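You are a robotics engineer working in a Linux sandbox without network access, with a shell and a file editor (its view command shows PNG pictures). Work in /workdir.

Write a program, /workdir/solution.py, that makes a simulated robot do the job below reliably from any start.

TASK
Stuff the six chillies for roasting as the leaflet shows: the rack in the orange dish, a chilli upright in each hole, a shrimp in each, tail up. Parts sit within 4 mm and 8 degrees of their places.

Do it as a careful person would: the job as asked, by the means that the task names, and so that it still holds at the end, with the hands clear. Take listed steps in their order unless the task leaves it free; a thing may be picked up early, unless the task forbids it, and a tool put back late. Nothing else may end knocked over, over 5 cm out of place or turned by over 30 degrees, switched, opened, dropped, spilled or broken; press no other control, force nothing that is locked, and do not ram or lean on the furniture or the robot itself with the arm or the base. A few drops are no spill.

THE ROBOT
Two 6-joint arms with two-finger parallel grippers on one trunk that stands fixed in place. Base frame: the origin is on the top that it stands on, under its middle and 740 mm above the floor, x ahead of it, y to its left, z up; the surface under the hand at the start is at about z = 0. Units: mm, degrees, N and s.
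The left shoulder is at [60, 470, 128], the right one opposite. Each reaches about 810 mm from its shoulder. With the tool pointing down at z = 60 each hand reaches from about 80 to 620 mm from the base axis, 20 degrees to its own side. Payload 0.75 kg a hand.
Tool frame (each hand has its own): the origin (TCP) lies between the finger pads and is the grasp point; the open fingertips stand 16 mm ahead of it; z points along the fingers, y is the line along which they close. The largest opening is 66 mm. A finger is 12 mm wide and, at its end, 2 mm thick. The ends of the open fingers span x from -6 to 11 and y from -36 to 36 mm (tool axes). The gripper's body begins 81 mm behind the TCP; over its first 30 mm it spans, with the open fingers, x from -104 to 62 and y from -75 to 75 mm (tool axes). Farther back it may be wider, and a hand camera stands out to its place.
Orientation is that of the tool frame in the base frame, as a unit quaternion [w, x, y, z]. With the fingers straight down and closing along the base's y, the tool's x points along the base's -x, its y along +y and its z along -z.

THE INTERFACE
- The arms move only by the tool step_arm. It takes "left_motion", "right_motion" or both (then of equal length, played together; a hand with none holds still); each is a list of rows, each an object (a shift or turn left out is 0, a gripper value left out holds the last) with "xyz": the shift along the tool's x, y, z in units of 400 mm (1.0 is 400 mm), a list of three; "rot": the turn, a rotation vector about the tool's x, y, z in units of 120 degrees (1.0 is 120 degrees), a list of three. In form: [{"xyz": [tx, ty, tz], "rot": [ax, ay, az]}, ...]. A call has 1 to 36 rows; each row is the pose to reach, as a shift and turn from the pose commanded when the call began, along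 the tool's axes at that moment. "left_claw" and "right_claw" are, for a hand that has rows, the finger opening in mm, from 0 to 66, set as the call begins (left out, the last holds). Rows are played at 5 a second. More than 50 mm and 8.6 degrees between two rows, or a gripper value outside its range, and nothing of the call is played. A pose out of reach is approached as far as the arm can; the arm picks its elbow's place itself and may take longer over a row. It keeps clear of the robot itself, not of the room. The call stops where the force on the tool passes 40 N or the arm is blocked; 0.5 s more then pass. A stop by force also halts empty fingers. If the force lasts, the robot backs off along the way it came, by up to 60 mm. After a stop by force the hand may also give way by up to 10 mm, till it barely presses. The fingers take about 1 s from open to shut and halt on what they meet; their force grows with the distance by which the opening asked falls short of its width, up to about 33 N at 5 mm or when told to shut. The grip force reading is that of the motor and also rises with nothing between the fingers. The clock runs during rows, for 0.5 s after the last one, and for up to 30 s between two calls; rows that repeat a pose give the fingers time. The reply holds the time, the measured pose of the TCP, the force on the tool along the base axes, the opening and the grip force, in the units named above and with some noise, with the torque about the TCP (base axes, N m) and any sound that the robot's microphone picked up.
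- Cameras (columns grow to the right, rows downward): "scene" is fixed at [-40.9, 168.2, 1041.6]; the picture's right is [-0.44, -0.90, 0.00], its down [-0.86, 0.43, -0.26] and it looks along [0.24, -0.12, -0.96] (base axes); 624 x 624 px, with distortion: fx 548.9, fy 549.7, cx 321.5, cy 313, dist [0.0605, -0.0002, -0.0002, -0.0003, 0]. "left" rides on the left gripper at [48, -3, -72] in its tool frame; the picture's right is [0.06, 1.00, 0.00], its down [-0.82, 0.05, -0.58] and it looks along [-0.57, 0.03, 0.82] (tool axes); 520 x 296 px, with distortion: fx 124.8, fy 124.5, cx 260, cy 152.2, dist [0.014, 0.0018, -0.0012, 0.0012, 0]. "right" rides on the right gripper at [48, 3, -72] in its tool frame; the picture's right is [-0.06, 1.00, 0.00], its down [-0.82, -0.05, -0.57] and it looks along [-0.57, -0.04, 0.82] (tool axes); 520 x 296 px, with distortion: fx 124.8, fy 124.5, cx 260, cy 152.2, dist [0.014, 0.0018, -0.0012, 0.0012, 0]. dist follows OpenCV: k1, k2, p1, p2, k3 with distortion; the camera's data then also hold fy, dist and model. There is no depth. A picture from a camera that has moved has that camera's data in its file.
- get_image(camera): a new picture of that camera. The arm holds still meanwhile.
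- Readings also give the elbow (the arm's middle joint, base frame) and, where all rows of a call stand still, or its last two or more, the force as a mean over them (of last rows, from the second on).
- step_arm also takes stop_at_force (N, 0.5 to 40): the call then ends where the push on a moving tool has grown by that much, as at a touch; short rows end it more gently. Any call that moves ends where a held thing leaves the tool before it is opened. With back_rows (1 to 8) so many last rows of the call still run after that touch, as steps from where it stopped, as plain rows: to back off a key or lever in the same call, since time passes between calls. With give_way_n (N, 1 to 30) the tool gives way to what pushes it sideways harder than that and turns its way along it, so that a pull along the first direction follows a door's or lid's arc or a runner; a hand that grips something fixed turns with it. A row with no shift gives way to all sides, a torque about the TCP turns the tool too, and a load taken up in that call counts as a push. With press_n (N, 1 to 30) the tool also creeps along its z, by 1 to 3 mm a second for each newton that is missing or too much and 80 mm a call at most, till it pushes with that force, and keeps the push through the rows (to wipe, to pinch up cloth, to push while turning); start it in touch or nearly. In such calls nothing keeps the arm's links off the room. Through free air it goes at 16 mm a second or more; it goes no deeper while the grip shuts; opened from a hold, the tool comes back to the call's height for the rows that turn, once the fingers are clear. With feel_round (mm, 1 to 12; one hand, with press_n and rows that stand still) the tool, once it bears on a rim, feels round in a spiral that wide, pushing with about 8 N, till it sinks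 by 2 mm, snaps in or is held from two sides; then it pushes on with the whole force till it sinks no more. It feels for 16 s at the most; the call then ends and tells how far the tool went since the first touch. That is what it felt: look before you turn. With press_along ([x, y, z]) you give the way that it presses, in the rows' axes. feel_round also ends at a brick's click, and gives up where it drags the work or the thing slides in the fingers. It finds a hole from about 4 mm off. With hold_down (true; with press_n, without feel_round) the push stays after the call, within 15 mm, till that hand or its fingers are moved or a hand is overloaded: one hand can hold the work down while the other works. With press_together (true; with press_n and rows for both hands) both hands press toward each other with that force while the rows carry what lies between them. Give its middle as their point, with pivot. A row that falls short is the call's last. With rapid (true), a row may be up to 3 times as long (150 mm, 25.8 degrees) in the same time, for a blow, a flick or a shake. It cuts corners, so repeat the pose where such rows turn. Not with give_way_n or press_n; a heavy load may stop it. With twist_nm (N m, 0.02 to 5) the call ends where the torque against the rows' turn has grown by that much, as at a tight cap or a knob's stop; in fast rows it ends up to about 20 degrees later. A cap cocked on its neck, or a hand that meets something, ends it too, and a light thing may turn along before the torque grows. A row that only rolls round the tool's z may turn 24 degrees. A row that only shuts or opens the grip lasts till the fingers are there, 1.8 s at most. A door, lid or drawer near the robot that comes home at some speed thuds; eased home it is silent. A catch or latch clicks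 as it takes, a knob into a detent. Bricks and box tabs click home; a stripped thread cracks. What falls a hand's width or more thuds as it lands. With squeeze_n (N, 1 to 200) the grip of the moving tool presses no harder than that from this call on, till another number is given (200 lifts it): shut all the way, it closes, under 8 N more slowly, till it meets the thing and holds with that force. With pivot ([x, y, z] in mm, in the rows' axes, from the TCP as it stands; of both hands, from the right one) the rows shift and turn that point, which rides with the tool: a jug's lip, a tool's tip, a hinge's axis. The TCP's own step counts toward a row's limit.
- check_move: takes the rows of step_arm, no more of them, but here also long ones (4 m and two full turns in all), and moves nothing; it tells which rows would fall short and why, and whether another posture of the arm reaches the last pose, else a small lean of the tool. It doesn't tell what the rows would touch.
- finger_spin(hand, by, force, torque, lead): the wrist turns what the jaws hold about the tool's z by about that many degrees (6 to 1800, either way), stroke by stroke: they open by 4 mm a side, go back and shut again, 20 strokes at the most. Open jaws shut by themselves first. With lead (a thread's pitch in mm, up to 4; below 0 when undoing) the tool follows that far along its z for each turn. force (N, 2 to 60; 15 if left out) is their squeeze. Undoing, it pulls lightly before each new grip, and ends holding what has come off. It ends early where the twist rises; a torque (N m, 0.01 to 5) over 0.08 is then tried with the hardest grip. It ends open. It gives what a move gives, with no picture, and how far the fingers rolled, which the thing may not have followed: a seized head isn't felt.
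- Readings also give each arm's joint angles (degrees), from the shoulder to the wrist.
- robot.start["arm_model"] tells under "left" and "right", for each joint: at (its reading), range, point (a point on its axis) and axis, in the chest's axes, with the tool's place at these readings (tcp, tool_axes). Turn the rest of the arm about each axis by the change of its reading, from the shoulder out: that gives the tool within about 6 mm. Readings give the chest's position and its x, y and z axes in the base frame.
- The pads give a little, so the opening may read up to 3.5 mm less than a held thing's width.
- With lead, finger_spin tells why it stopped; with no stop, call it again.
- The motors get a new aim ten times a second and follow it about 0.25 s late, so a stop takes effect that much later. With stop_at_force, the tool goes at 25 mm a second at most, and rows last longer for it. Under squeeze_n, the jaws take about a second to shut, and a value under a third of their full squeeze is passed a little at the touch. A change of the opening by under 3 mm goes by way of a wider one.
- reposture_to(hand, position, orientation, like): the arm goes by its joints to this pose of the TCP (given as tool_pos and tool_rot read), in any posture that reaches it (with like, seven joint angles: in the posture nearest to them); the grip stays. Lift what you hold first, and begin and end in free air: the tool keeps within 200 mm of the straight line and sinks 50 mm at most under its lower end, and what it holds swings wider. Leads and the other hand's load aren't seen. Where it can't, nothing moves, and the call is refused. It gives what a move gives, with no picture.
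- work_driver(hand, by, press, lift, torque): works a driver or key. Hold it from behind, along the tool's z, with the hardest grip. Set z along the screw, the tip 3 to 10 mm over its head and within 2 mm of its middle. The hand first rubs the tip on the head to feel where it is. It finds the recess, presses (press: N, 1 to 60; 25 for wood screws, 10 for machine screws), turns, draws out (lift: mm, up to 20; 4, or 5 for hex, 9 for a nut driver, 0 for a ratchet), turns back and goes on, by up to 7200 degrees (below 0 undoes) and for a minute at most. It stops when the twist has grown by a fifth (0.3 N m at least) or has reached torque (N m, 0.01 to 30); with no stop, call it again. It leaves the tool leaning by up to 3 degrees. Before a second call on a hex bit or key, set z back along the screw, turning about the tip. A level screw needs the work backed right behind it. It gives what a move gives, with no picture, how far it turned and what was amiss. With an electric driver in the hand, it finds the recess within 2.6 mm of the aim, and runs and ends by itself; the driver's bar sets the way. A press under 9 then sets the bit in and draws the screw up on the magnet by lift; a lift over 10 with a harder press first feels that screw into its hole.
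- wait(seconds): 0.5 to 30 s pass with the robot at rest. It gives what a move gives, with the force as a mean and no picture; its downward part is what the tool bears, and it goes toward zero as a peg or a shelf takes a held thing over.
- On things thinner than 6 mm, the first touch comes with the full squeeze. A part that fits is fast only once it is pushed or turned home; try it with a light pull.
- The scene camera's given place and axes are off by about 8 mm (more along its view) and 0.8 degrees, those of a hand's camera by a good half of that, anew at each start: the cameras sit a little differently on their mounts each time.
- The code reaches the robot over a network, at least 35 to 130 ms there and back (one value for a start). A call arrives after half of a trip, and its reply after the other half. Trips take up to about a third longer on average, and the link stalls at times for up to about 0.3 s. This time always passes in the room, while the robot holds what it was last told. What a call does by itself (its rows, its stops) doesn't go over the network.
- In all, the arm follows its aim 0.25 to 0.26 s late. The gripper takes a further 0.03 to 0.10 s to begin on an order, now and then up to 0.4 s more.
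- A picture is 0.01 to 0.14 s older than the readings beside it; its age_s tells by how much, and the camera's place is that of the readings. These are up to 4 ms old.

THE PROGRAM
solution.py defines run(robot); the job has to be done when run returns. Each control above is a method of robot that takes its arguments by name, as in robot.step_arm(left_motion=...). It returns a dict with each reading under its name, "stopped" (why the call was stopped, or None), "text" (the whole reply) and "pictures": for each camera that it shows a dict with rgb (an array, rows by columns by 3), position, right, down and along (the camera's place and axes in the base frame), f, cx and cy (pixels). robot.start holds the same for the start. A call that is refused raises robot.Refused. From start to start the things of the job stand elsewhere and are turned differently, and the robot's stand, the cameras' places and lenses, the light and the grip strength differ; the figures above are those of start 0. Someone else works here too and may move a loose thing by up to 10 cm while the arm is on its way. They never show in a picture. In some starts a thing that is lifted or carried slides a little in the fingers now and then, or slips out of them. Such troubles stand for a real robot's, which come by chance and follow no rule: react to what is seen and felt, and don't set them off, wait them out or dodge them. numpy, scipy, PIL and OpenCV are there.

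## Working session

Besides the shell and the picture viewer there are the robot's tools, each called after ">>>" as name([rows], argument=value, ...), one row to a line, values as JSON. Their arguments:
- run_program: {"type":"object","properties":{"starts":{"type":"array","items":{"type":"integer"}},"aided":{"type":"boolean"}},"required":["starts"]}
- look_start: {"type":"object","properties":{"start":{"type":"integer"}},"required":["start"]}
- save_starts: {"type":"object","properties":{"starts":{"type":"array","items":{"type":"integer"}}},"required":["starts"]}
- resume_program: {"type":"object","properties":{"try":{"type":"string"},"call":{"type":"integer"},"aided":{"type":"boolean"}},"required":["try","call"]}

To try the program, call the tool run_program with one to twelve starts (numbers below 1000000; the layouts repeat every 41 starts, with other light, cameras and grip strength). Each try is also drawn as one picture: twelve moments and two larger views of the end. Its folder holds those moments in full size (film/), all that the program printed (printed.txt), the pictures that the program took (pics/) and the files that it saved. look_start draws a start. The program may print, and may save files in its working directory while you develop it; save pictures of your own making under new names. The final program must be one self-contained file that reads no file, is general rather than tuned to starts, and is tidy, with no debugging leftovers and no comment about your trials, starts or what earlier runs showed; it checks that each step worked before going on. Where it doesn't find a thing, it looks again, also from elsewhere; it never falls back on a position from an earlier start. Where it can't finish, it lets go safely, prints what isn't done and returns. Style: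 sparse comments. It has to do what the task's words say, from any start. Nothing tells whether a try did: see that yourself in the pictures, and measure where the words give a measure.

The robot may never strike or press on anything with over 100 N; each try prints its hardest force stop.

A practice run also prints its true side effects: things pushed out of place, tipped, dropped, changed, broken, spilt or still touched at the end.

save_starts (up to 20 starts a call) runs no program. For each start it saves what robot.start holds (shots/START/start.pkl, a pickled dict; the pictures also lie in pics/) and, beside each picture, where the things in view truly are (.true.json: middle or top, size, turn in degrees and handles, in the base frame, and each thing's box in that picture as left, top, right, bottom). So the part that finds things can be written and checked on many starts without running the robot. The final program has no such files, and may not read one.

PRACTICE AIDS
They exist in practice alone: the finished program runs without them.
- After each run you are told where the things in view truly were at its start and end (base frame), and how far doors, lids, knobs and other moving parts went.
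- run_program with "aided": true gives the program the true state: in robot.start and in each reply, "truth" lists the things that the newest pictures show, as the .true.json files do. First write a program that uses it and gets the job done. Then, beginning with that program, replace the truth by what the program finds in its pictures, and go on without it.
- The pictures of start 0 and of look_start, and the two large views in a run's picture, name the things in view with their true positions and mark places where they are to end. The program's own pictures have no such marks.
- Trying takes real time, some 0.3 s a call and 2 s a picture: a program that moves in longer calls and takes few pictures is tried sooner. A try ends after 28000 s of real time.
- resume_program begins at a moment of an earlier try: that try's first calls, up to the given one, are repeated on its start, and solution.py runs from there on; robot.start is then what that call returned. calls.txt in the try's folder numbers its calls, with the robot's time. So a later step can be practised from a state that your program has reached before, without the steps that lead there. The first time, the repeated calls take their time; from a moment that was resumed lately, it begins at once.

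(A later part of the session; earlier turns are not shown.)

```bash
cd /workdir; cat src/job.py
```

```text
# --------------------------------------------------------------------- job

HOVER = 48.0
LEAN = 6.0  # a shrimp's tail topples it onto the rim unless its chilli leans inward, which the rack allows this far
TIPPED = np.array([-4.5, 0])  # where that leaves the mouth
HANG, PLAY = 13.0, 5.4  # a shrimp that hangs this deep in a mouth has this much room all round
SOFT = 5  # held this lightly, a shrimp gives way in the fingers before it can push the rack
Plan = namedtuple("Plan", "score arm part grip how")
Stop = namedtuple("Stop", "score hole spin drop")


def about(point, turn):
    return pose(None, point) @ pose(rot(turn)) @ pose(None, -np.asarray(point, float))


def rocking(mouth):
    """A seated chilli rocks about its waist, which goes to the hole's outer side when it doesn't lean inward."""
    play = np.clip(mouth[0] + 1.5, 0, 1)
    return pose(None, [play, 0, 0]) @ about([0, 0, WAIST], np.degrees(np.cross(UP, [mouth[0] - play, mouth[1], 0]) / (LENGTH - WAIST)))


def astray(move):
    """How far this move of the rack takes its holes."""
    return np.linalg.norm(apply(move, HOLES) - HOLES, axis=1).max()


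def likelier(narrow, wide):
    return wide if wide.quality > narrow.quality + 0.08 else narrow


def best(plans, what):
    plan = max(plans, key=lambda plan: plan.score, default=None)
    if plan is None or plan.score == -np.inf:
        raise Setback("no way to " + what)
    return plan


class Job(Bench):
    def __init__(self, robot):
        super().__init__(robot)
        self.kept, self.unchecked = set(), set()
        self.drift = pose()

    def holder(self):
        return next((arm for arm in self.arms if arm.held is not None), None)

    def is_open(self, food, hole):
        return self.standing(food, hole) is None and (food is CHILLI or self.standing(CHILLI, hole) is not None)

    def room_for(self, *parts):
        return self.room(None, [*parts, *self.arms, *(arm.held for arm in self.arms)])

    def close_on(self, arm, part, grip, hold, refresh):
        """Come down on a part, looking on the way, and grip it. `grip` is the tool's pose in its frame."""
        self.make_way(arm)
        self.open_wide(arm)
        entry = backed(grip, 14) if hold.aside else grip
        self.travel(arm, arm.solve(raised(part.T @ entry, HOVER), 1.0))
        refresh(self.look(arm))
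        arm.grip(hold.opening, rows=2)
        self.reach(arm, raised(part.T @ entry, 0 if hold.aside else 20), within=2.0, point=pad(hold.depth))
        miss = self.reach(arm, part.T @ grip, 7, 1.2, pad(hold.depth))
        if np.linalg.norm(miss) > 4.5:
            raise Setback(f"the fingers didn't get round the {part.kind.name}")
        if not hold.width[0] < arm.grip(0, hold.squeeze, rows=7) < hold.width[1]:
            arm.grip(hold.opening)
            raise Setback(f"the fingers missed the {part.kind.name}")
        off_centre = (inv(arm.T) @ part.T @ grip @ [*pad(hold.depth), 1])[1]
        part.put(shifted(part.T, -off_centre * arm.T[:3, 1]), lambda: arm.T)
        arm.held, arm.load, part.hole, part.hold = part, part.kind.mass, None, hold

    def see_rack(self, view):
        if "rack" not in view.shown:
            self.doubted.add("rack")
            raise Setback("the rack isn't where it was")

    def measure_held(self, *views):
        """See how the part sits in the fingers; False while in doubt. One picture alone isn't believed on a long slide."""
        part = views[0].arm.held
        sights, pivot = [(view.from_hand(), Room().hides) for view in views], pose(None, pad(part.hold.depth))
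        narrow, wide = (fit(part.kind, part.local, pivot, spread, sights, filled=False)
                        for spread in ([2, 3, 2, 1.2, 0.6, 1.2], [2, 14, 2, 6, 0.6, 6]))
        found = likelier(narrow, wide)
        if found.quality < 0.85 - 0.11 * len(views) or len(views) == 1 and found is wide and gap(narrow.T, wide.T)[0] > 3:
            return False
        part.local = found.T
        return True

    def study_held(self, arm, poses):
        """Look at the held part from these poses of the tool, till it is plain how it sits."""
        views = []
        for T in poses:
            if T is not None:
                q = arm.solve(T, 1.0)
                if q is None:
                    continue
                self.travel(arm, q)
            views.append(self.look(arm))
            if self.measure_held(*views):
                return True
        return False

    def let_go(self, arm, carrier):
        part = arm.held
        part.put(part.T, self.carrier(carrier))
        arm.held, arm.load = None, 0.0
        arm.grip(part.hold.release, arm.limit)
        return part

    def withdraw(self, arm, back=35.0):
        for mm, up in ((back, 30), (back, 10), (0, 45), (back / 2, 10), (0, 20)):
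            T = backed(arm.T, mm)
            first, second = arm.line(T), arm.line(raised(T, up), start=T)
            if first and second:
                return self.check(arm, arm.follow(first + second))

    # The rack

    def rack_ends(self, rack, dish):
        return min((dish @ pose(rot([0, 0, turn])) for turn in (0, 180)), key=lambda T: gap(rack, T)[1])

    def plan_rack(self):
        rack, dish = self.world.spot("rack"), raised(self.world.spot("dish"), FLOOR)
        goal, room = self.rack_ends(rack, dish), self.room_for("rack", "dish")
        stops = [rack, raised(rack, HOVER), raised(blend(rack, goal, 0.5), HOVER), raised(goal, HOVER), goal]
        plans = []
        for arm, (lean, grip) in product(self.arms, top_grips(RACK.top)):
            score = ease(arm, room, [T @ grip for T in stops], 48, 100) - abs(lean) / 2
            if score > -np.inf:
                spare = SHOULDER_NM - arm.chain.weight(arm.solve(rack @ grip), RACK.mass)[1]
                plans.append(Plan(score + 30 * min(spare - 0.6, 0), arm, None, grip, None))
        return best(plans, "carry the rack")

    def lift_rack(self):
        self.confirm(self.nearer_arm(self.world.spot("rack")[:3, 3]), *{"rack", "dish"} & (self.world.known | {"rack"}))
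        plan = self.plan_rack()
        arm, rack = plan.arm, Part(RACK, self.carrier("rack"), self.world.spot("rack"))
        self.close_on(arm, rack, plan.grip, RACK.top, self.see_rack)
        self.parts.append(rack)
        self.world.known.discard("rack")
        self.seated = self.fallen = False
        self.reach(arm, raised(arm.T, HOVER), free=False)
        return arm

    def over(self, arm, T, height):
        """The tool's pose with the held rack this high over T."""
        return raised(self.rack_ends(arm.held.T, T), height) @ inv(arm.held.local)

    def bring_rack(self, arm):
        """Hold the rack over the dish. It hides the dish from its own hand, so the other hand looks."""
        other = self.other(arm)
        self.measure_held(self.look(arm))
        for _ in range(4):
            if "dish" not in self.world.known - self.doubted:
                before = self.world.spot("dish")
                self.hold_aside(arm, before[:3, 3])
                self.locate("dish")
                unmoved = gap(before, self.world.spot("dish"))[0] < 5
            else:
                unmoved = False
            dish = self.world.spot("dish")
            self.make_way(arm)
            self.travel(arm, arm.solve(self.over(arm, dish, FLOOR + HOVER), 1.0))
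            room, away = self.free_space(other), bearing(dish[:3, 3] - other.chain.shoulder)
            around = (gaze(other, room, self.balls(other), dish[:3, 3], distance, away + turn + 180, away + turn, slant, 15)
                      for distance, turn, slant in product((230, 290), (-45, -20, 0, 20, 45), (40, 55)))
            if unmoved or self.peer(other, "dish", around, 3):
                return self.make_way(arm)
            self.doubted.add("dish")
        raise Setback("the dish doesn't stay in its place")

    def hold_aside(self, arm, spot):
        self.make_way(arm)
        room, balls, plans = self.free_space(arm), self.balls(arm), []
        for way, far in product(range(0, 360, 30), (130, 180)):
            q = arm.solve(pose(arm.T[:3, :3], spot * [1, 1, 0] + far * heading(way) + (DECK + HOVER + 15) * UP))
            if q is not None and clearance(arm, room, q, balls) > 15:
                seen = np.linalg.norm(arm.tool(q)[:3, 3] - self.other(arm).chain.shoulder)
                plans.append(Plan(far / 10 + seen / 30 - strain(q), arm, None, None, q))
        self.travel(arm, best(plans, "hold the rack aside").how)

    def lower_rack(self, arm):
        """Set the rack into the dish. An end that catches on the rim tilts it, and the aim is shifted away from that end."""
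        rack, aim = arm.held, np.zeros(3)

        def tool(height):
            return self.over(arm, shifted(self.world.spot("dish"), aim), FLOOR + height)

        for _ in range(4):
            if not self.study_held(arm, [None, tool(HOVER + 20), tool(HOVER + 40)]):
                raise Setback("the rack isn't seen in the fingers")
            self.reach(arm, tool(32), 15, 1.0, free=False)
            self.reach(arm, tool(9), 5, free=False)
            self.study_held(arm, [None, None])
            slope = rack.T[:3, 2] * [1, 1, 0]
            if np.linalg.norm(slope) < 0.05 and rack.T[2, 3] < FLOOR + 16:
                break
            aim += 20 * slope
            self.reach(arm, raised(arm.T, 30), free=False)
        else:
            raise Setback("the rack doesn't go into the dish")
        self.reach(arm, tool(2.5), 3, 0.9, free=False)
        self.parts.remove(self.let_go(arm, "dish"))
        outward = np.sign(rack.T[0, 1])
        self.world.put_into("rack", "dish", flat_pose(*rack.T[:2, 3], bearing(outward * rack.T[:3, 0]), FLOOR))
        self.world.loosen("rack", 2.5, 1.5)
        self.world.known.discard("dish")
        self.seated = True
        self.withdraw(arm, 30)

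    def rack_misfit(self):
        """How far the rack is from the dish's middle, judged by the handles from both ends."""
        self.confirm(self.nearer_arm(self.world.spot("rack")[:3, 3]), "rack")
        views = []
        for turn in (0, 35, -35):
            for end in (1, -1):
                target = apply(self.world.spot("rack"), [end * 70, 0, DECK])
                arm = self.nearer_arm(apply(self.world.spot("rack"), [end * 400, 0, 0]))
                toward = bearing(-end * self.world.spot("rack")[:3, 0]) + turn
                view = self.glance(arm, target, 170, toward + 180, toward, 25, 18)
                if view is not None and "rack" in view.shown:
                    views.append(view)
            if not views:
                self.doubted.add("rack")
                raise Setback("the rack isn't seen")
            dish = raised(self.world.spot("rack"), -FLOOR)
            found = self.measure(Handle, dish, dish, [0.01, 0.01, 2, 3, 3, 0.01], views, ["dish", *self.arms])
            if found.quality > 0.45 and found.count > 20:
                self.world.put_into("dish", "rack", found.T)
                self.world.known.discard("dish")
                self.drift = inv(found.T) @ dish
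                return astray(self.drift)
        self.drift = pose()
        return np.inf

    def rack_drift(self):
        """How far the rack is from where the dish was last seen."""
        return astray(inv(raised(self.world.spot("dish"), FLOOR)) @ self.world.spot("rack"))

    def nudge_rack(self):
        """Slide the rack to the dish's middle by the tab at the end that is farther off."""
        home = inv(self.drift)
        end = max((pose(rot([0, 0, turn])) @ pose(None, [92, 0, 0]) for turn in (0, 180)), key=lambda end: gap(end, home @ end)[0])
        tab = Part(TAB, self.carrier("rack"), self.world.spot("rack") @ end)
        arm, _ = self.regrip(tab, [(0, None, [])])
        self.parts.append(tab)
        self.unchecked.update(part.hole for part in self.parts if part.kind is SHRIMP and part.hole is not None)
        goal = self.world.spot("rack") @ home
        for _ in range(4):
            self.world.loosen("rack", 1.5, 1.0)
            self.look(arm)
            now = self.world.spot("rack")
            if astray(inv(now) @ goal) < 0.8:
                break
            self.reach(arm, goal @ inv(now) @ arm.T, 1.5, 0.6, pad(TAB.top.depth), free=False)
            self.world.put_into("rack", "rack", goal)
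        self.drop_tab(arm)

    def drop_tab(self, arm):
        self.parts.remove(self.let_go(arm, "rack"))
        self.world.loosen("rack", 1.5, 1.0)
        self.withdraw(arm)

    def seat_rack(self, allowed):
        """See that the rack sits within so many mm of the dish's middle."""
        for turn in range(7):
            misfit = self.rack_misfit() if self.seated else np.inf
            if misfit < allowed + 0.15 * turn:
                return
            if misfit < 7:
                self.nudge_rack()
            elif all(part.hole is None for part in self.parts):
                arm = self.holder() or self.lift_rack()
                self.bring_rack(arm)
                self.lower_rack(arm)
            else:
                break
        raise Setback("the rack isn't seen to sit in the middle of the dish")

    # Planning for chillies and shrimps

    def seat(self, hole):
        return self.world.spot("rack") @ CHILLI.seat(hole)

    def berth(self, food, hole, spin=0.0):
        """Where a part is to be let down to."""
        if food is CHILLI:
            return self.seat(hole) @ about([0, 0, WAIST], [0, 1 - LEAN, 0]) @ pose(rot([0, 0, spin]))
        return self.standing(CHILLI, hole).T @ pose(rot([0, 0, spin]), [0, 0, food.level])

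    def hanging(self, hole, point):
        """The pose of a shrimp that hangs through this point of the mouth's plane."""
        return self.seat(hole) @ pose(rot([0, 1 - LEAN, 0]), [*point, LENGTH]) @ pose(None, [0, 0, -HANG])

    def perch(self, hole):
        """A shrimp's pose just over its tipped chilli's floor. The head is set so as to make up for the lean."""
        across = np.clip(self.mouth(hole)[1], -2, 2)
        return self.seat(hole) @ pose(rot([-1.3 * across, -LEAN, 0]), [0.8, -0.65 * across, SHRIMP.level + 0.7])

    def stops(self, arm, room, food, hole, grip, hold, drops):
        """The turns about the upright with which a part can be let into a hole; a shrimp's right turn is much preferred."""
        for spin in range(0, 360, 10) if hold is not food.top else [0]:
            T, cost = self.berth(food, hole, spin), 0
            if food is SHRIMP and spin:
                cost = 25 if room.gaps(placed(T @ pose(rot([0, 10, 0])), food.balls[-4:])).min() > 3 else np.inf
            above = ease(arm, room, [raised(T, HOVER) @ grip], hold.release) - cost
            for drop in drops if above > -np.inf else []:
                P = raised(T, drop) @ grip
                yield Stop(above + ease(arm, room, [P, backed(P, 35)], hold.release) - drop + drops[0], hole, spin, drop)

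    def best_stop(self, arm, room, food, hole, grip, hold, drops):
        """Where to stand a part first: a shrimp may be moved on from another chilli of the row."""
< truncated lines 315-489 >
...f.seat(hole) @ rocking(mouth))

    def mouth(self, hole):
        return apply(inv(self.seat(hole)) @ self.standing(CHILLI, hole).T, [0, 0, LENGTH])[:2]

    def sight_mouth(self, arm, hole):
        mouth = find_mouth(self.look(arm), self.seat(hole))
        if mouth is not None:
            self.lean_chilli(hole, mouth)
        return mouth

    def tip_chilli(self, arm, hole):
        """Push a chilli's mouth inward with the head of its lifted shrimp. The touch also tells how the shrimp sits in the fingers."""
        part = arm.held
        self.sight_mouth(arm, hole)
        aim = TIPPED + PLAY * unit(TIPPED - self.mouth(hole) - [4, 0])
        for _ in range(3):
            self.reach(arm, self.hanging(hole, aim - [0.9, 0]) @ inv(part.local), 2, free=False, lead=1, squeeze_n=SOFT)
            mouth, seat = self.sight_mouth(arm, hole), self.seat(hole)
            if mouth is None:
                return self.lean_chilli(hole, TIPPED)
            touch = apply(inv(seat) @ part.T, [0, 0, HANG])
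            if mouth[0] < -3.9 and abs(mouth[1]) < 1.3:
                break
            aim = touch[:2] + (TIPPED - mouth) * [1, 0.8] + [0.9 * (mouth[0] < -3.9), 0]
        short = np.clip(mouth[0] - PLAY - touch[0], -2, 6)
        part.put(seat @ pose(None, [0.85 * short, 0, 0]) @ about(touch, [0, 0.6 - 1.2 * max(short, 0), 0]) @ inv(seat) @ part.T)

    def nestle(self, hole):
        """Turn a shrimp's tail outward, tip its chilli inward, and stand the shrimp on its head."""
        part = self.standing(SHRIMP, hole)
        arm, (poses, spin) = self.regrip(part, list(self.turns(part)))
        self.reach(arm, poses[0] @ inv(part.local), 8)
        poses = poses[1:] if spin else [*poses[1:], self.hanging(hole, self.mouth(hole) - [2, 0])]
        path = [arm.solve(T @ inv(part.local), 1.0) for T in poses]
        if any(q is None for q in path):
            raise Setback(f"the {arm.side} arm doesn't reach")
        self.check(arm, arm.follow(path))
        if spin:
            T = raised(self.berth(SHRIMP, hole, spin), 2)
        else:
            self.tip_chilli(arm, hole)
            T = self.perch(hole)
            self.reach(arm, T @ pose(None, [-1, 0, 22]) @ inv(part.local), 3)
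        self.reach(arm, T @ pose(None, [-0.7, 0, 4]) @ inv(part.local), 6, 0.9, part.local[:3, 3])
        self.reach(arm, T @ inv(part.local), 1.5, free=False)
        self.release(arm, hole, spin)

    def lift_out(self, part, hole):
        T = self.berth(SHRIMP, hole)
        arm, _ = self.regrip(part, [(0, None, [raised(T, HOVER), T])])
        self.reach(arm, raised(arm.T, HOVER))

    # Checking

    def measure_standing(self, part, views):
        level, spread = (WAIST, [3, 3, 0.01, 1, 1, 1.2]) if part.kind is CHILLI else (20, [3.5, 4, 6, 1.5, 1.5, 2])
        chilli, pivot = self.standing(CHILLI, part.hole), pose(None, [0, 0, level])
        room = self.room(views[0].arm, [part, chilli])

        def hides(eye, pts):
            return room.hides(eye, pts) | (part is not chilli and walled_in(*(apply(inv(chilli.T), p) for p in (eye, pts))))

        guesses, fits, sights = [(part.T, 1), (part.T, 2.5)], [], [(view, hides) for view in views]
        if part.kind is SHRIMP:
            upright = raised(self.berth(SHRIMP, part.hole, self.spin(part)), 1.5)
            guesses += [(upright @ pose(rot(11 * heading(way))), 1.3) for way in range(0, 360, 45)]
            guesses += [(upright @ pose(rot([0, 0, spin]) @ rot([0, 7, 0])), 2) for spin in range(30, 360, 30)]
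        for T, wide in guesses:
            for search, scale in ((True, wide), (False, 1.5), (False, 1.5)):
                found = fit(part.kind, T, T @ pivot, scale * np.array(spread), sights, search)
                T = found.T
            fits.append(found)
            if max(found.quality for found in fits) > (0.78 if len(fits) < 10 else 0.7):
                break
        found = grounded = max(fits, key=lambda found: found.quality)
        # A shrimp's lean shows better once its hidden head is taken to stand on the floor.
        for _ in range(3 * (part.kind is SHRIMP)):
            T = raised(grounded.T, self.seat(part.hole)[2, 3] + SHRIMP.level + 0.6 - grounded.T[2, 3])
            grounded = fit(SHRIMP, T, T @ pivot, [5, 12, 9, 2.2, 2.2, 0.3], sights, False)
        return likelier(grounded, found)

    def update_standing(self, part, views):
        """Take a standing part's pose from these pictures if they bear it out; gives by what margin they do."""
        found = self.measure_standing(part, views)
        if found.quality > part.kind.standing_bar:
            part.put(found.T)
            mouth = apply(inv(self.seat(part.hole)) @ part.T, [0, 0, LENGTH])
            if part.kind is CHILLI and mouth[2] < LENGTH + 2:
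                self.lean_chilli(part.hole, mouth[:2])
        return found.quality - part.kind.standing_bar

    def spin(self, part):
        return bearing((inv(self.berth(SHRIMP, part.hole)) @ part.T)[:3, 0])

    def contents(self, hole):
        return [part for part in (self.standing(CHILLI, hole), self.standing(SHRIMP, hole)) if part is not None]

    def views_of(self, wishes):
        """Pictures of the rack, each of a hole from a side and at a slant."""
        arm = next((arm for arm in self.arms if arm not in self.parked), self.nearer_arm(self.world.spot("rack")[:3, 3]))
        self.confirm(arm, "rack")
        for hole, turn, slant in wishes:
            target = apply(self.world.spot("rack"), HOLES[hole] + [0, 0, 30])
            toward = bearing(target - arm.chain.shoulder) + turn
            view = self.glance(arm, target, 140, toward + 180, toward, slant, 13)
            if view is not None and "rack" in view.shown:
                yield view

    def inspect(self, hole):
        """Measure what stands in a hole, from two sides or more."""
        parts, views, margins = self.contents(hole), [], []
        for view in self.views_of((hole, turn, slant) for turn, slant in ((-50, 40), (50, 40), (0, 10), (-90, 25), (90, 25))):
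            views.append(view)
            if len(views) > 2 or len(views) == 2 and angle(*(view.C[:3, 3] - raised(self.seat(hole), LENGTH)[:3, 3] for view in views)) > 25:
                margins = [self.update_standing(part, views) for part in parts]
                if min(margins, default=1) > (0.11 if len(views) == 2 else 0):
                    break
        if parts and not margins:
            self.doubted.add("rack")
            raise Setback("the rack isn't seen")
        self.unchecked.discard(hole)
        if parts and margins[-1] <= 0:
            self.parts.remove(parts[-1])
            raise Setback(f"the {parts[-1].kind.name} doesn't stand in its place")

    def audit(self):
        """Measure what stands in all holes; one that stays in doubt gets pictures of its own."""
        views = list(self.views_of(((0, -50, 40), (5, -50, 40), (2, 50, 40), (3, 50, 40))))
        self.unchecked = {hole for hole in range(6)
                          if len(views) < 3 or min((self.update_standing(part, views) for part in self.contents(hole)), default=1) < 0.06}
        while self.unchecked:
            self.inspect(min(self.unchecked))

    def recall(self, food):
        """A part that lies nowhere may stand in the rack after all."""
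        for hole in range(6):
            if self.count(food) < 6 and self.is_open(food, hole):
                self.parts.append(Part(food, pose, pose()))
                self.place(self.parts[-1], hole)
                with suppress(Setback):
                    self.inspect(hole)

    def posture(self, part):
        """A standing part's turn (sideways, outward, round the upright) and the shift of its middle, against its place."""
        local = inv(part.kind.seat(part.hole)) @ part.local
        return rotvec(local[:3, :3]), part.kind.centre(local) - part.kind.middle

    def is_crooked(self, part, slack=0.0):
        (sideways, outward, spin), shift = self.posture(part)
        if part.kind is CHILLI:
            return shift[2] > (1.5 if self.standing(SHRIMP, part.hole) is None else 3.2)
        lean = 1.1 * outward if outward > 0 else max(outward, -LEAN)
        return np.linalg.norm([0.9 * sideways, lean, spin]) > 7.2 + slack or abs(shift[1]) > 3.2 + slack

    def is_off(self, shrimp, slack=0.0):
        """Whether a shrimp is too far from its place, or about to topple. Standing, it can't be over 1.8 mm too high."""
        shift = np.minimum(self.posture(shrimp)[1], [np.inf, np.inf, 1.8])
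        return np.linalg.norm(shift) > 3.5 + slack or self.mouth(shrimp.hole)[0] > -1.5

    # The order of the work

    def fill(self, food, hole):
        """Get a part to stand in a hole, a shrimp with its tail outward."""
        for _ in range(16):
            part, chilli = self.standing(food, hole), self.standing(CHILLI, hole)
            stray = next((part for part in self.parts if part.kind is SHRIMP and part.hole is not None and part not in self.kept), None)
            if self.holder() is not None:
                self.deliver(self.holder(), hole)
            elif self.unchecked:
                self.inspect(min(self.unchecked))
            elif food is SHRIMP and chilli is None:
                return
            elif chilli is not None and self.is_crooked(chilli):
                self.straighten(hole)
            elif part is None and food is SHRIMP and stray:
                self.lift_out(stray, hole)
            elif part is None:
                self.fetch(food, hole)
            elif food is SHRIMP and abs(self.spin(part)) > 12:
                self.nestle(hole)
            else:
                return self.kept.add(part)
        raise Setback(f"the {food.name} doesn't get into its place")

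    def set_right(self, slack, exacting):
        """Act on what the last audit found; False if there is nothing to act on."""
        amiss = [(CHILLI, hole) for hole in range(6) if self.is_open(CHILLI, hole) or self.is_crooked(self.standing(CHILLI, hole))]
        amiss += [(SHRIMP, hole) for hole in range(6) if self.standing(SHRIMP, hole) is None]
        for food, hole in amiss:
            self.persist(self.fill, food, hole, tries=2)
        for hole in (0, 2, 1, 3, 5, 4):
            shrimp = self.standing(SHRIMP, hole)
            if len(self.contents(hole)) == 2 and (self.is_crooked(shrimp, slack) or exacting and self.is_off(shrimp, slack)):
                amiss.append((SHRIMP, hole))
                self.persist(self.nestle, hole, tries=1)
                if self.holder() is not None:
                    self.persist(self.fill, SHRIMP, hole, tries=2)
        return bool(amiss)

    def faults(self, slack):
        for food, hole in product((CHILLI, SHRIMP), range(6)):
            part = self.standing(food, hole)
            if part is None:
                yield f"the {food.name} of hole {hole + 1} is missing"
            elif self.is_crooked(part, slack):
                yield f"the {food.name} of hole {hole + 1} is crooked"
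            elif food is SHRIMP and self.is_off(part, slack):
                yield f"the shrimp of hole {hole + 1} doesn't stand firm, and is {np.linalg.norm(self.posture(part)[1]):.0f} mm from its place"

    def recover(self):
        for arm in self.arms:
            with suppress(Setback, self.robot.Refused):
                if arm.held is not None and arm.held.kind is TAB:
                    self.drop_tab(arm)
                if clearance(arm, self.room(arm, [arm.held]), arm.q, self.balls(arm)) < 12 or arm.held is None and arm.T[2, 3] < 100:
                    self.withdraw(arm, 0 if arm.held else 35)

    def set_down(self, arm):
        """Be rid of a held part: on its board if that can be done, else just over what lies under it."""
        part = arm.held
        if isinstance(part.kind, Food):
            with suppress(Setback):
                return self.lay_down(arm, next((hole for hole in range(6) if self.standing(CHILLI, hole)), 0) if part.kind is SHRIMP else 0)
        if arm.held is part:
            room, balls = self.room(arm, [part]), self.balls(arm)
            drop = next(mm for mm in range(0, 900, 2) if room.gaps(placed(raised(arm.T, -mm), balls)).min() < 2)
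            with suppress(Setback):
                self.reach(arm, raised(arm.T, -drop), 5, free=False)
            if arm.held is part:
                self.lose(arm)
            self.withdraw(arm)

    def persist(self, step, *details, tries=5):
        for _ in range(tries):
            try:
                step(*details)
                return True
            except (Setback, self.robot.Refused) as why:
                print(f"Setback: {why}.")
                self.recover()
        if self.holder() is not None:
            with suppress(Setback, self.robot.Refused):
                self.set_down(self.holder())
        return False

    def order(self, food):
        """The far row first; in each row, first the hole farthest from where the parts lie."""
        holes, board = apply(self.world.spot("rack"), HOLES), self.world.spot(food.board)[:3, 3]
        return sorted(range(6), key=lambda hole: (hole // 3, -np.linalg.norm(holes[hole] - board)))

    def work(self):
        """Do the job; returns what isn't done."""
        if not self.persist(self.survey, tries=2):
            return ["the things weren't all found, so nothing was begun"]
        for food in (CHILLI, SHRIMP):
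            self.persist(self.search, food)
        if not self.persist(self.seat_rack, 2.5):
            return ["the rack isn't in the dish, and no chilli or shrimp is in place"]
        for hole in self.order(CHILLI):
            self.persist(self.fill, CHILLI, hole)
        self.persist(self.seat_rack, 1.4, tries=2)
        for hole in self.order(SHRIMP):
            self.persist(self.fill, SHRIMP, hole)
        self.persist(self.seat_rack, 1.6, tries=2)
        return self.finish()

    def finish(self, rounds=13):
        """Measure and set right by turns. The last rounds leave alone a shrimp that is merely a little off."""
        for turn in range(rounds + 1):
            slack = np.clip(0.1 * (turn - 1), 0, 0.4)
            checked = self.persist(self.audit, tries=3)
            if self.rack_drift() > 2.8 + slack:
                self.persist(self.seat_rack, 2.4 + slack, tries=2)
                checked = self.persist(self.audit, tries=3)
            left = list(self.faults(slack))
            if not checked:
                left.append("the holes aren't all checked")
            if self.rack_drift() > 4:
                left.append("the rack isn't in the middle of the dish")
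            if not left or turn == rounds or not self.set_right(slack, turn < rounds - 2):
                return left


def run(robot):
    job = Job(robot)
    left = job.work()
    for arm in job.arms:
        job.persist(job.park, arm, tries=2)
    print("Not done: " + "; ".join(left) + "." if left else "All six chillies are stuffed.")
```

```bash
cd /workdir; sed -n 313,492p src/job.py
```

```text
    def best_stop(self, arm, room, food, hole, grip, hold, drops):
        """Where to stand a part first: a shrimp may be moved on from another chilli of the row."""
        stop = max([Stop(-np.inf, hole, 0, 0), *self.stops(arm, room, food, hole, grip, hold, drops)])
        if food is SHRIMP and hold is not food.top and stop.score < -45:
            for other in set(range(hole // 3 * 3, hole // 3 * 3 + 3)) - {hole}:
                if self.is_open(food, other) and not self.is_crooked(self.standing(CHILLI, other)):
                    stop = max([stop, *(s._replace(score=min(s.score, -30) - 15) for s in self.stops(arm, room, food, other, grip, hold, drops))])
        return stop

    def fetches(self, food, T, around, hole, ends):
        """The ways to take a part that lies at T to a hole; `ends` remembers how each would end."""
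        for arm, hold in product(self.arms, food.sides):
            for key, grip in side_grips(hold, T, hold.leans).items():
                case = (arm, hold, key, T[2, 1] > 0)
                if ends.get(case, 0) == -np.inf:
                    continue
                score = ease(arm, around, [T @ grip, raised(T, HOVER) @ grip], hold.opening)
                if score > -np.inf:
                    if case not in ends:
                        ends[case] = self.best_stop(arm, self.room_for(), food, hole, grip, hold, hold.drops[:2]).score
                    yield Plan(score + ends[case] - hold.cost - abs(key[2] - 33) / 4 - 4 * (arm in self.parked), arm, None, grip, hold)

    def plan_fetch(self, food, hole):
        """The best part to fetch; failing that, one to lift with a steeper hand and lay down better."""
        plans, ends, hold = [], {}, food.sides[0]
        for part in self.lying(food):
            around = self.room_for(part)
            urge = 200 * (self.ground(*part.centre[:2])[0] == "rack")
            plans += [plan._replace(score=plan.score + urge, part=part) for plan in self.fetches(food, part.T, around, hole, ends)]
            for arm, (key, grip) in product(self.arms, side_grips(hold, part.T, (0, 10, 20, 30)).items()):
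                score = ease(arm, around, [part.T @ grip, raised(part.T, HOVER) @ grip], hold.opening)
                plans.append(Plan(score + urge - 80 - key[2] / 3 - np.linalg.norm(part.centre - arm.chain.shoulder) / 50, arm, part, grip, hold))
        return best(plans, f"pick up a {food.name}")

    def plan_rest(self, arm, hole):
        """A free spot on the board from which the held part can be fetched."""
        part, board = arm.held, self.world.spot(arm.held.kind.board)
        food, room, grip = part.kind, self.room_for(), inv(part.local)
        options, ends = [], {}
        for x, y, yaw, rest in product(range(-80, 81, 40), range(-80, 81, 40), range(0, 360, 30), range(len(food.rests))):
            T = food.lying(*apply(board, [x, y, 0])[:2], yaw, rest, BOARD)
            if (T @ grip)[2, 2] < -0.5 and room.gaps(placed(raised(T, 12), food.balls)).min() > 8:
                options.append((ease(arm, room, [raised(T, 2) @ grip, raised(T, HOVER) @ grip], part.hold.opening), len(options), T))
        plans = []
        for score, _, T in sorted(options, reverse=True)[:150]:
            if score > -np.inf:
                onward = max((plan.score for plan in self.fetches(food, T, room, hole, ends)), default=-np.inf)
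                plans.append(Plan(score + max(onward, -200) - gap(T, part.T)[1] / 30, arm, part, grip, T))
        return best(plans, f"lay the {food.name} down").how

    def plan_regrip(self, part, ways):
        """How to grip a standing part from above for one of these ways, each with its cost and the poses that it takes."""
        room, hold, plans = self.room_for(part), part.kind.top, []
        outboard = 25 if part.kind is TAB else -3  # the worth of having the camera on the outer side
        for arm, (lean, grip) in product(self.arms, top_grips(hold)):
            start = ease(arm, room, [part.T @ grip, raised(part.T, HOVER) @ grip], hold.opening)
            start += outboard * (grip[0, 0] > 0) - abs(lean) / 3 - 4 * (arm in self.parked)
            for cost, way, poses in ways if start > -np.inf else []:
                plans.append(Plan(start + ease(arm, room, [T @ grip for T in poses], hold.release) - cost, arm, part, grip, way))
        return best(plans, f"grip the {part.kind.name} from above")

    def turns(self, part):
        """The ways to turn a standing shrimp's tail outward, or at a cost halfway, while its head stays in the chilli."""
        hole, spin = part.hole, self.spin(part)
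        others = self.room_for(part, self.standing(CHILLI, hole))
        for start, lift in product((spin, spin - 360 * np.sign(spin)), (25, 15, 5)):
            for end in (0, spin / 2) if start == spin and abs(spin) > 40 else (0,):
                poses = [raised(self.berth(SHRIMP, hole, s), lift) for s in np.linspace(start, end, int(abs(start - end) / 8) + 2)]
                free = min(others.gaps(placed(T, SHRIMP.balls[3:])).min() for T in poses)
                if free > 1:
                    last = [raised(self.berth(SHRIMP, hole, end), 2)] if end else [self.hanging(hole, TIPPED - [PLAY, 0]), self.perch(hole)]
                    yield abs(start) / 30 - lift / 5 + 2 * max(7 - free, 0) + 60 * bool(end), (poses, end), [part.T, *poses, *last]

    # Handling chillies and shrimps

    def fetch(self, food, hole):
        self.search(food)
        if not self.lying(food):
            self.recall(food)
            raise Setback(f"no {food.name} is left to fetch")
        try:
            _, arm, part, grip, hold = self.plan_fetch(food, hole)
        except Setback:
            self.parts = [part for part in self.parts if part not in self.lying(food)]
            raise
        known = self.count(food)

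        def refresh(view):
            self.review(view, food, part)
            if part not in self.parts or self.count(food) < known:
                raise Setback(f"a {food.name} isn't where it was")

        self.close_on(arm, part, grip, hold, refresh)
        self.reach(arm, raised(arm.T, HOVER), 16)
        self.measure_held(self.look(arm))

    def lay_down(self, arm, hole):
        part, T = arm.held, self.plan_rest(arm, hole)
        self.travel(arm, arm.solve(raised(T, HOVER) @ inv(part.local), 1.0))
        self.measure_held(self.look(arm))
        self.reach(arm, raised(T, 20) @ inv(part.local), within=2.0)
        self.reach(arm, raised(T, 2) @ inv(part.local), 6, 1.5)
        self.let_go(arm, part.kind.board).put(T)
        self.withdraw(arm, 20)

    def deliver(self, arm, hole):
        """Stand the held part in the rack, or lay it down where this grip won't do."""
        part = arm.held
        self.confirm(arm, "rack")
        stop = self.best_stop(arm, self.room_for(), part.kind, hole, inv(part.local), part.hold, part.hold.drops)
        if stop.score == -np.inf or not self.stand(arm, *stop[1:]):
            self.lay_down(arm, hole)

    def stand(self, arm, hole, spin, drop):
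        """Let the held part down into its place, unless it has slid. False if it can't be seen how it sits."""
        part, before = arm.held, arm.held.local

        def tool(height):
            return raised(self.berth(part.kind, hole, spin), height) @ inv(part.local)

        if not self.study_held(arm, [tool(HOVER + rise) for rise in (6, 36, 66)]) and part.hold is not part.kind.top:
            return False
        if gap(arm.T, tool(HOVER + 6))[0] > 12:
            self.travel(arm, arm.solve(tool(HOVER + 6), 1.0))
            self.look(arm)
        if "rack" not in self.doubted and gap(before, part.local)[0] < 5:
            for height, step, within in ((HOVER, 12, 1.5), (drop + 14, 8, 1.2), (drop, 5, 1.2)):
                self.reach(arm, tool(height), step, within, part.local[:3, 3])
            self.release(arm, hole, spin)
        return True

    def place(self, part, hole, spin=0.0):
        """Note a part as standing in a hole, till a look tells better."""
        part.put(self.berth(part.kind, hole, spin * (part.kind is SHRIMP)), self.carrier("rack"))
        part.hole = hole
        self.unchecked.add(hole)

    def release(self, arm, hole, spin=0.0):
        self.place(self.let_go(arm, "rack"), hole, spin)
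        self.world.loosen("rack", 0.6, 0.3)
        self.withdraw(arm)

    def lose(self, arm):
        """What slips out over an empty hole may have gone into it."""
        part, T = arm.held, arm.held.T
        super().lose(arm)
        for hole in range(6) if isinstance(part.kind, Food) else []:
            if self.is_open(part.kind, hole):
                local = inv(self.berth(part.kind, hole)) @ T
                if np.linalg.norm(local[:2, 3]) < 18:
                    self.place(part, hole, bearing(local[:3, 0]))
                    self.parts.append(part)

    def regrip(self, part, ways):
        plan = self.plan_regrip(part, ways)
        self.unchecked.update({part.hole} - {None})
        if part.kind is SHRIMP:
            # The fingers aim to right a leaning shrimp a little: an error toward its lean would push the rack.
            aside = apply(inv(part.T) @ self.seat(part.hole), [0, 0, 85])[1]
            part.put(part.T @ pose(rot([np.clip(-0.4 * aside, -3.5, 3.5), 0, 0])))
        self.close_on(plan.arm, part, plan.grip, part.kind.top, self.see_rack)
        return plan.arm, plan.how

    def straighten(self, hole):
        part, shrimp, T = self.standing(CHILLI, hole), self.standing(SHRIMP, hole), self.berth(CHILLI, hole)
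        spin = shrimp and self.spin(shrimp)
        arm, _ = self.regrip(part, [(0, None, [raised(T, 4)])])
        grip, tip = inv(part.local), part.local[:3, 3]
        self.reach(arm, raised(part.T, 4) @ grip)
        self.reach(arm, raised(T, 4) @ grip, 3, 0.8, tip)
        self.reach(arm, raised(T, 0.3) @ grip, 2, 0.8, tip, free=False)
        self.release(arm, hole)
        if shrimp:
            self.place(shrimp, hole, spin)

    def lean_chilli(self, hole, mouth):
        self.standing(CHILLI, hole).put(self.seat(hole) @ rocking(mouth))

    def mouth(self, hole):
        return apply(inv(self.seat(hole)) @ self.standing(CHILLI, hole).T, [0, 0, LENGTH])[:2]
```

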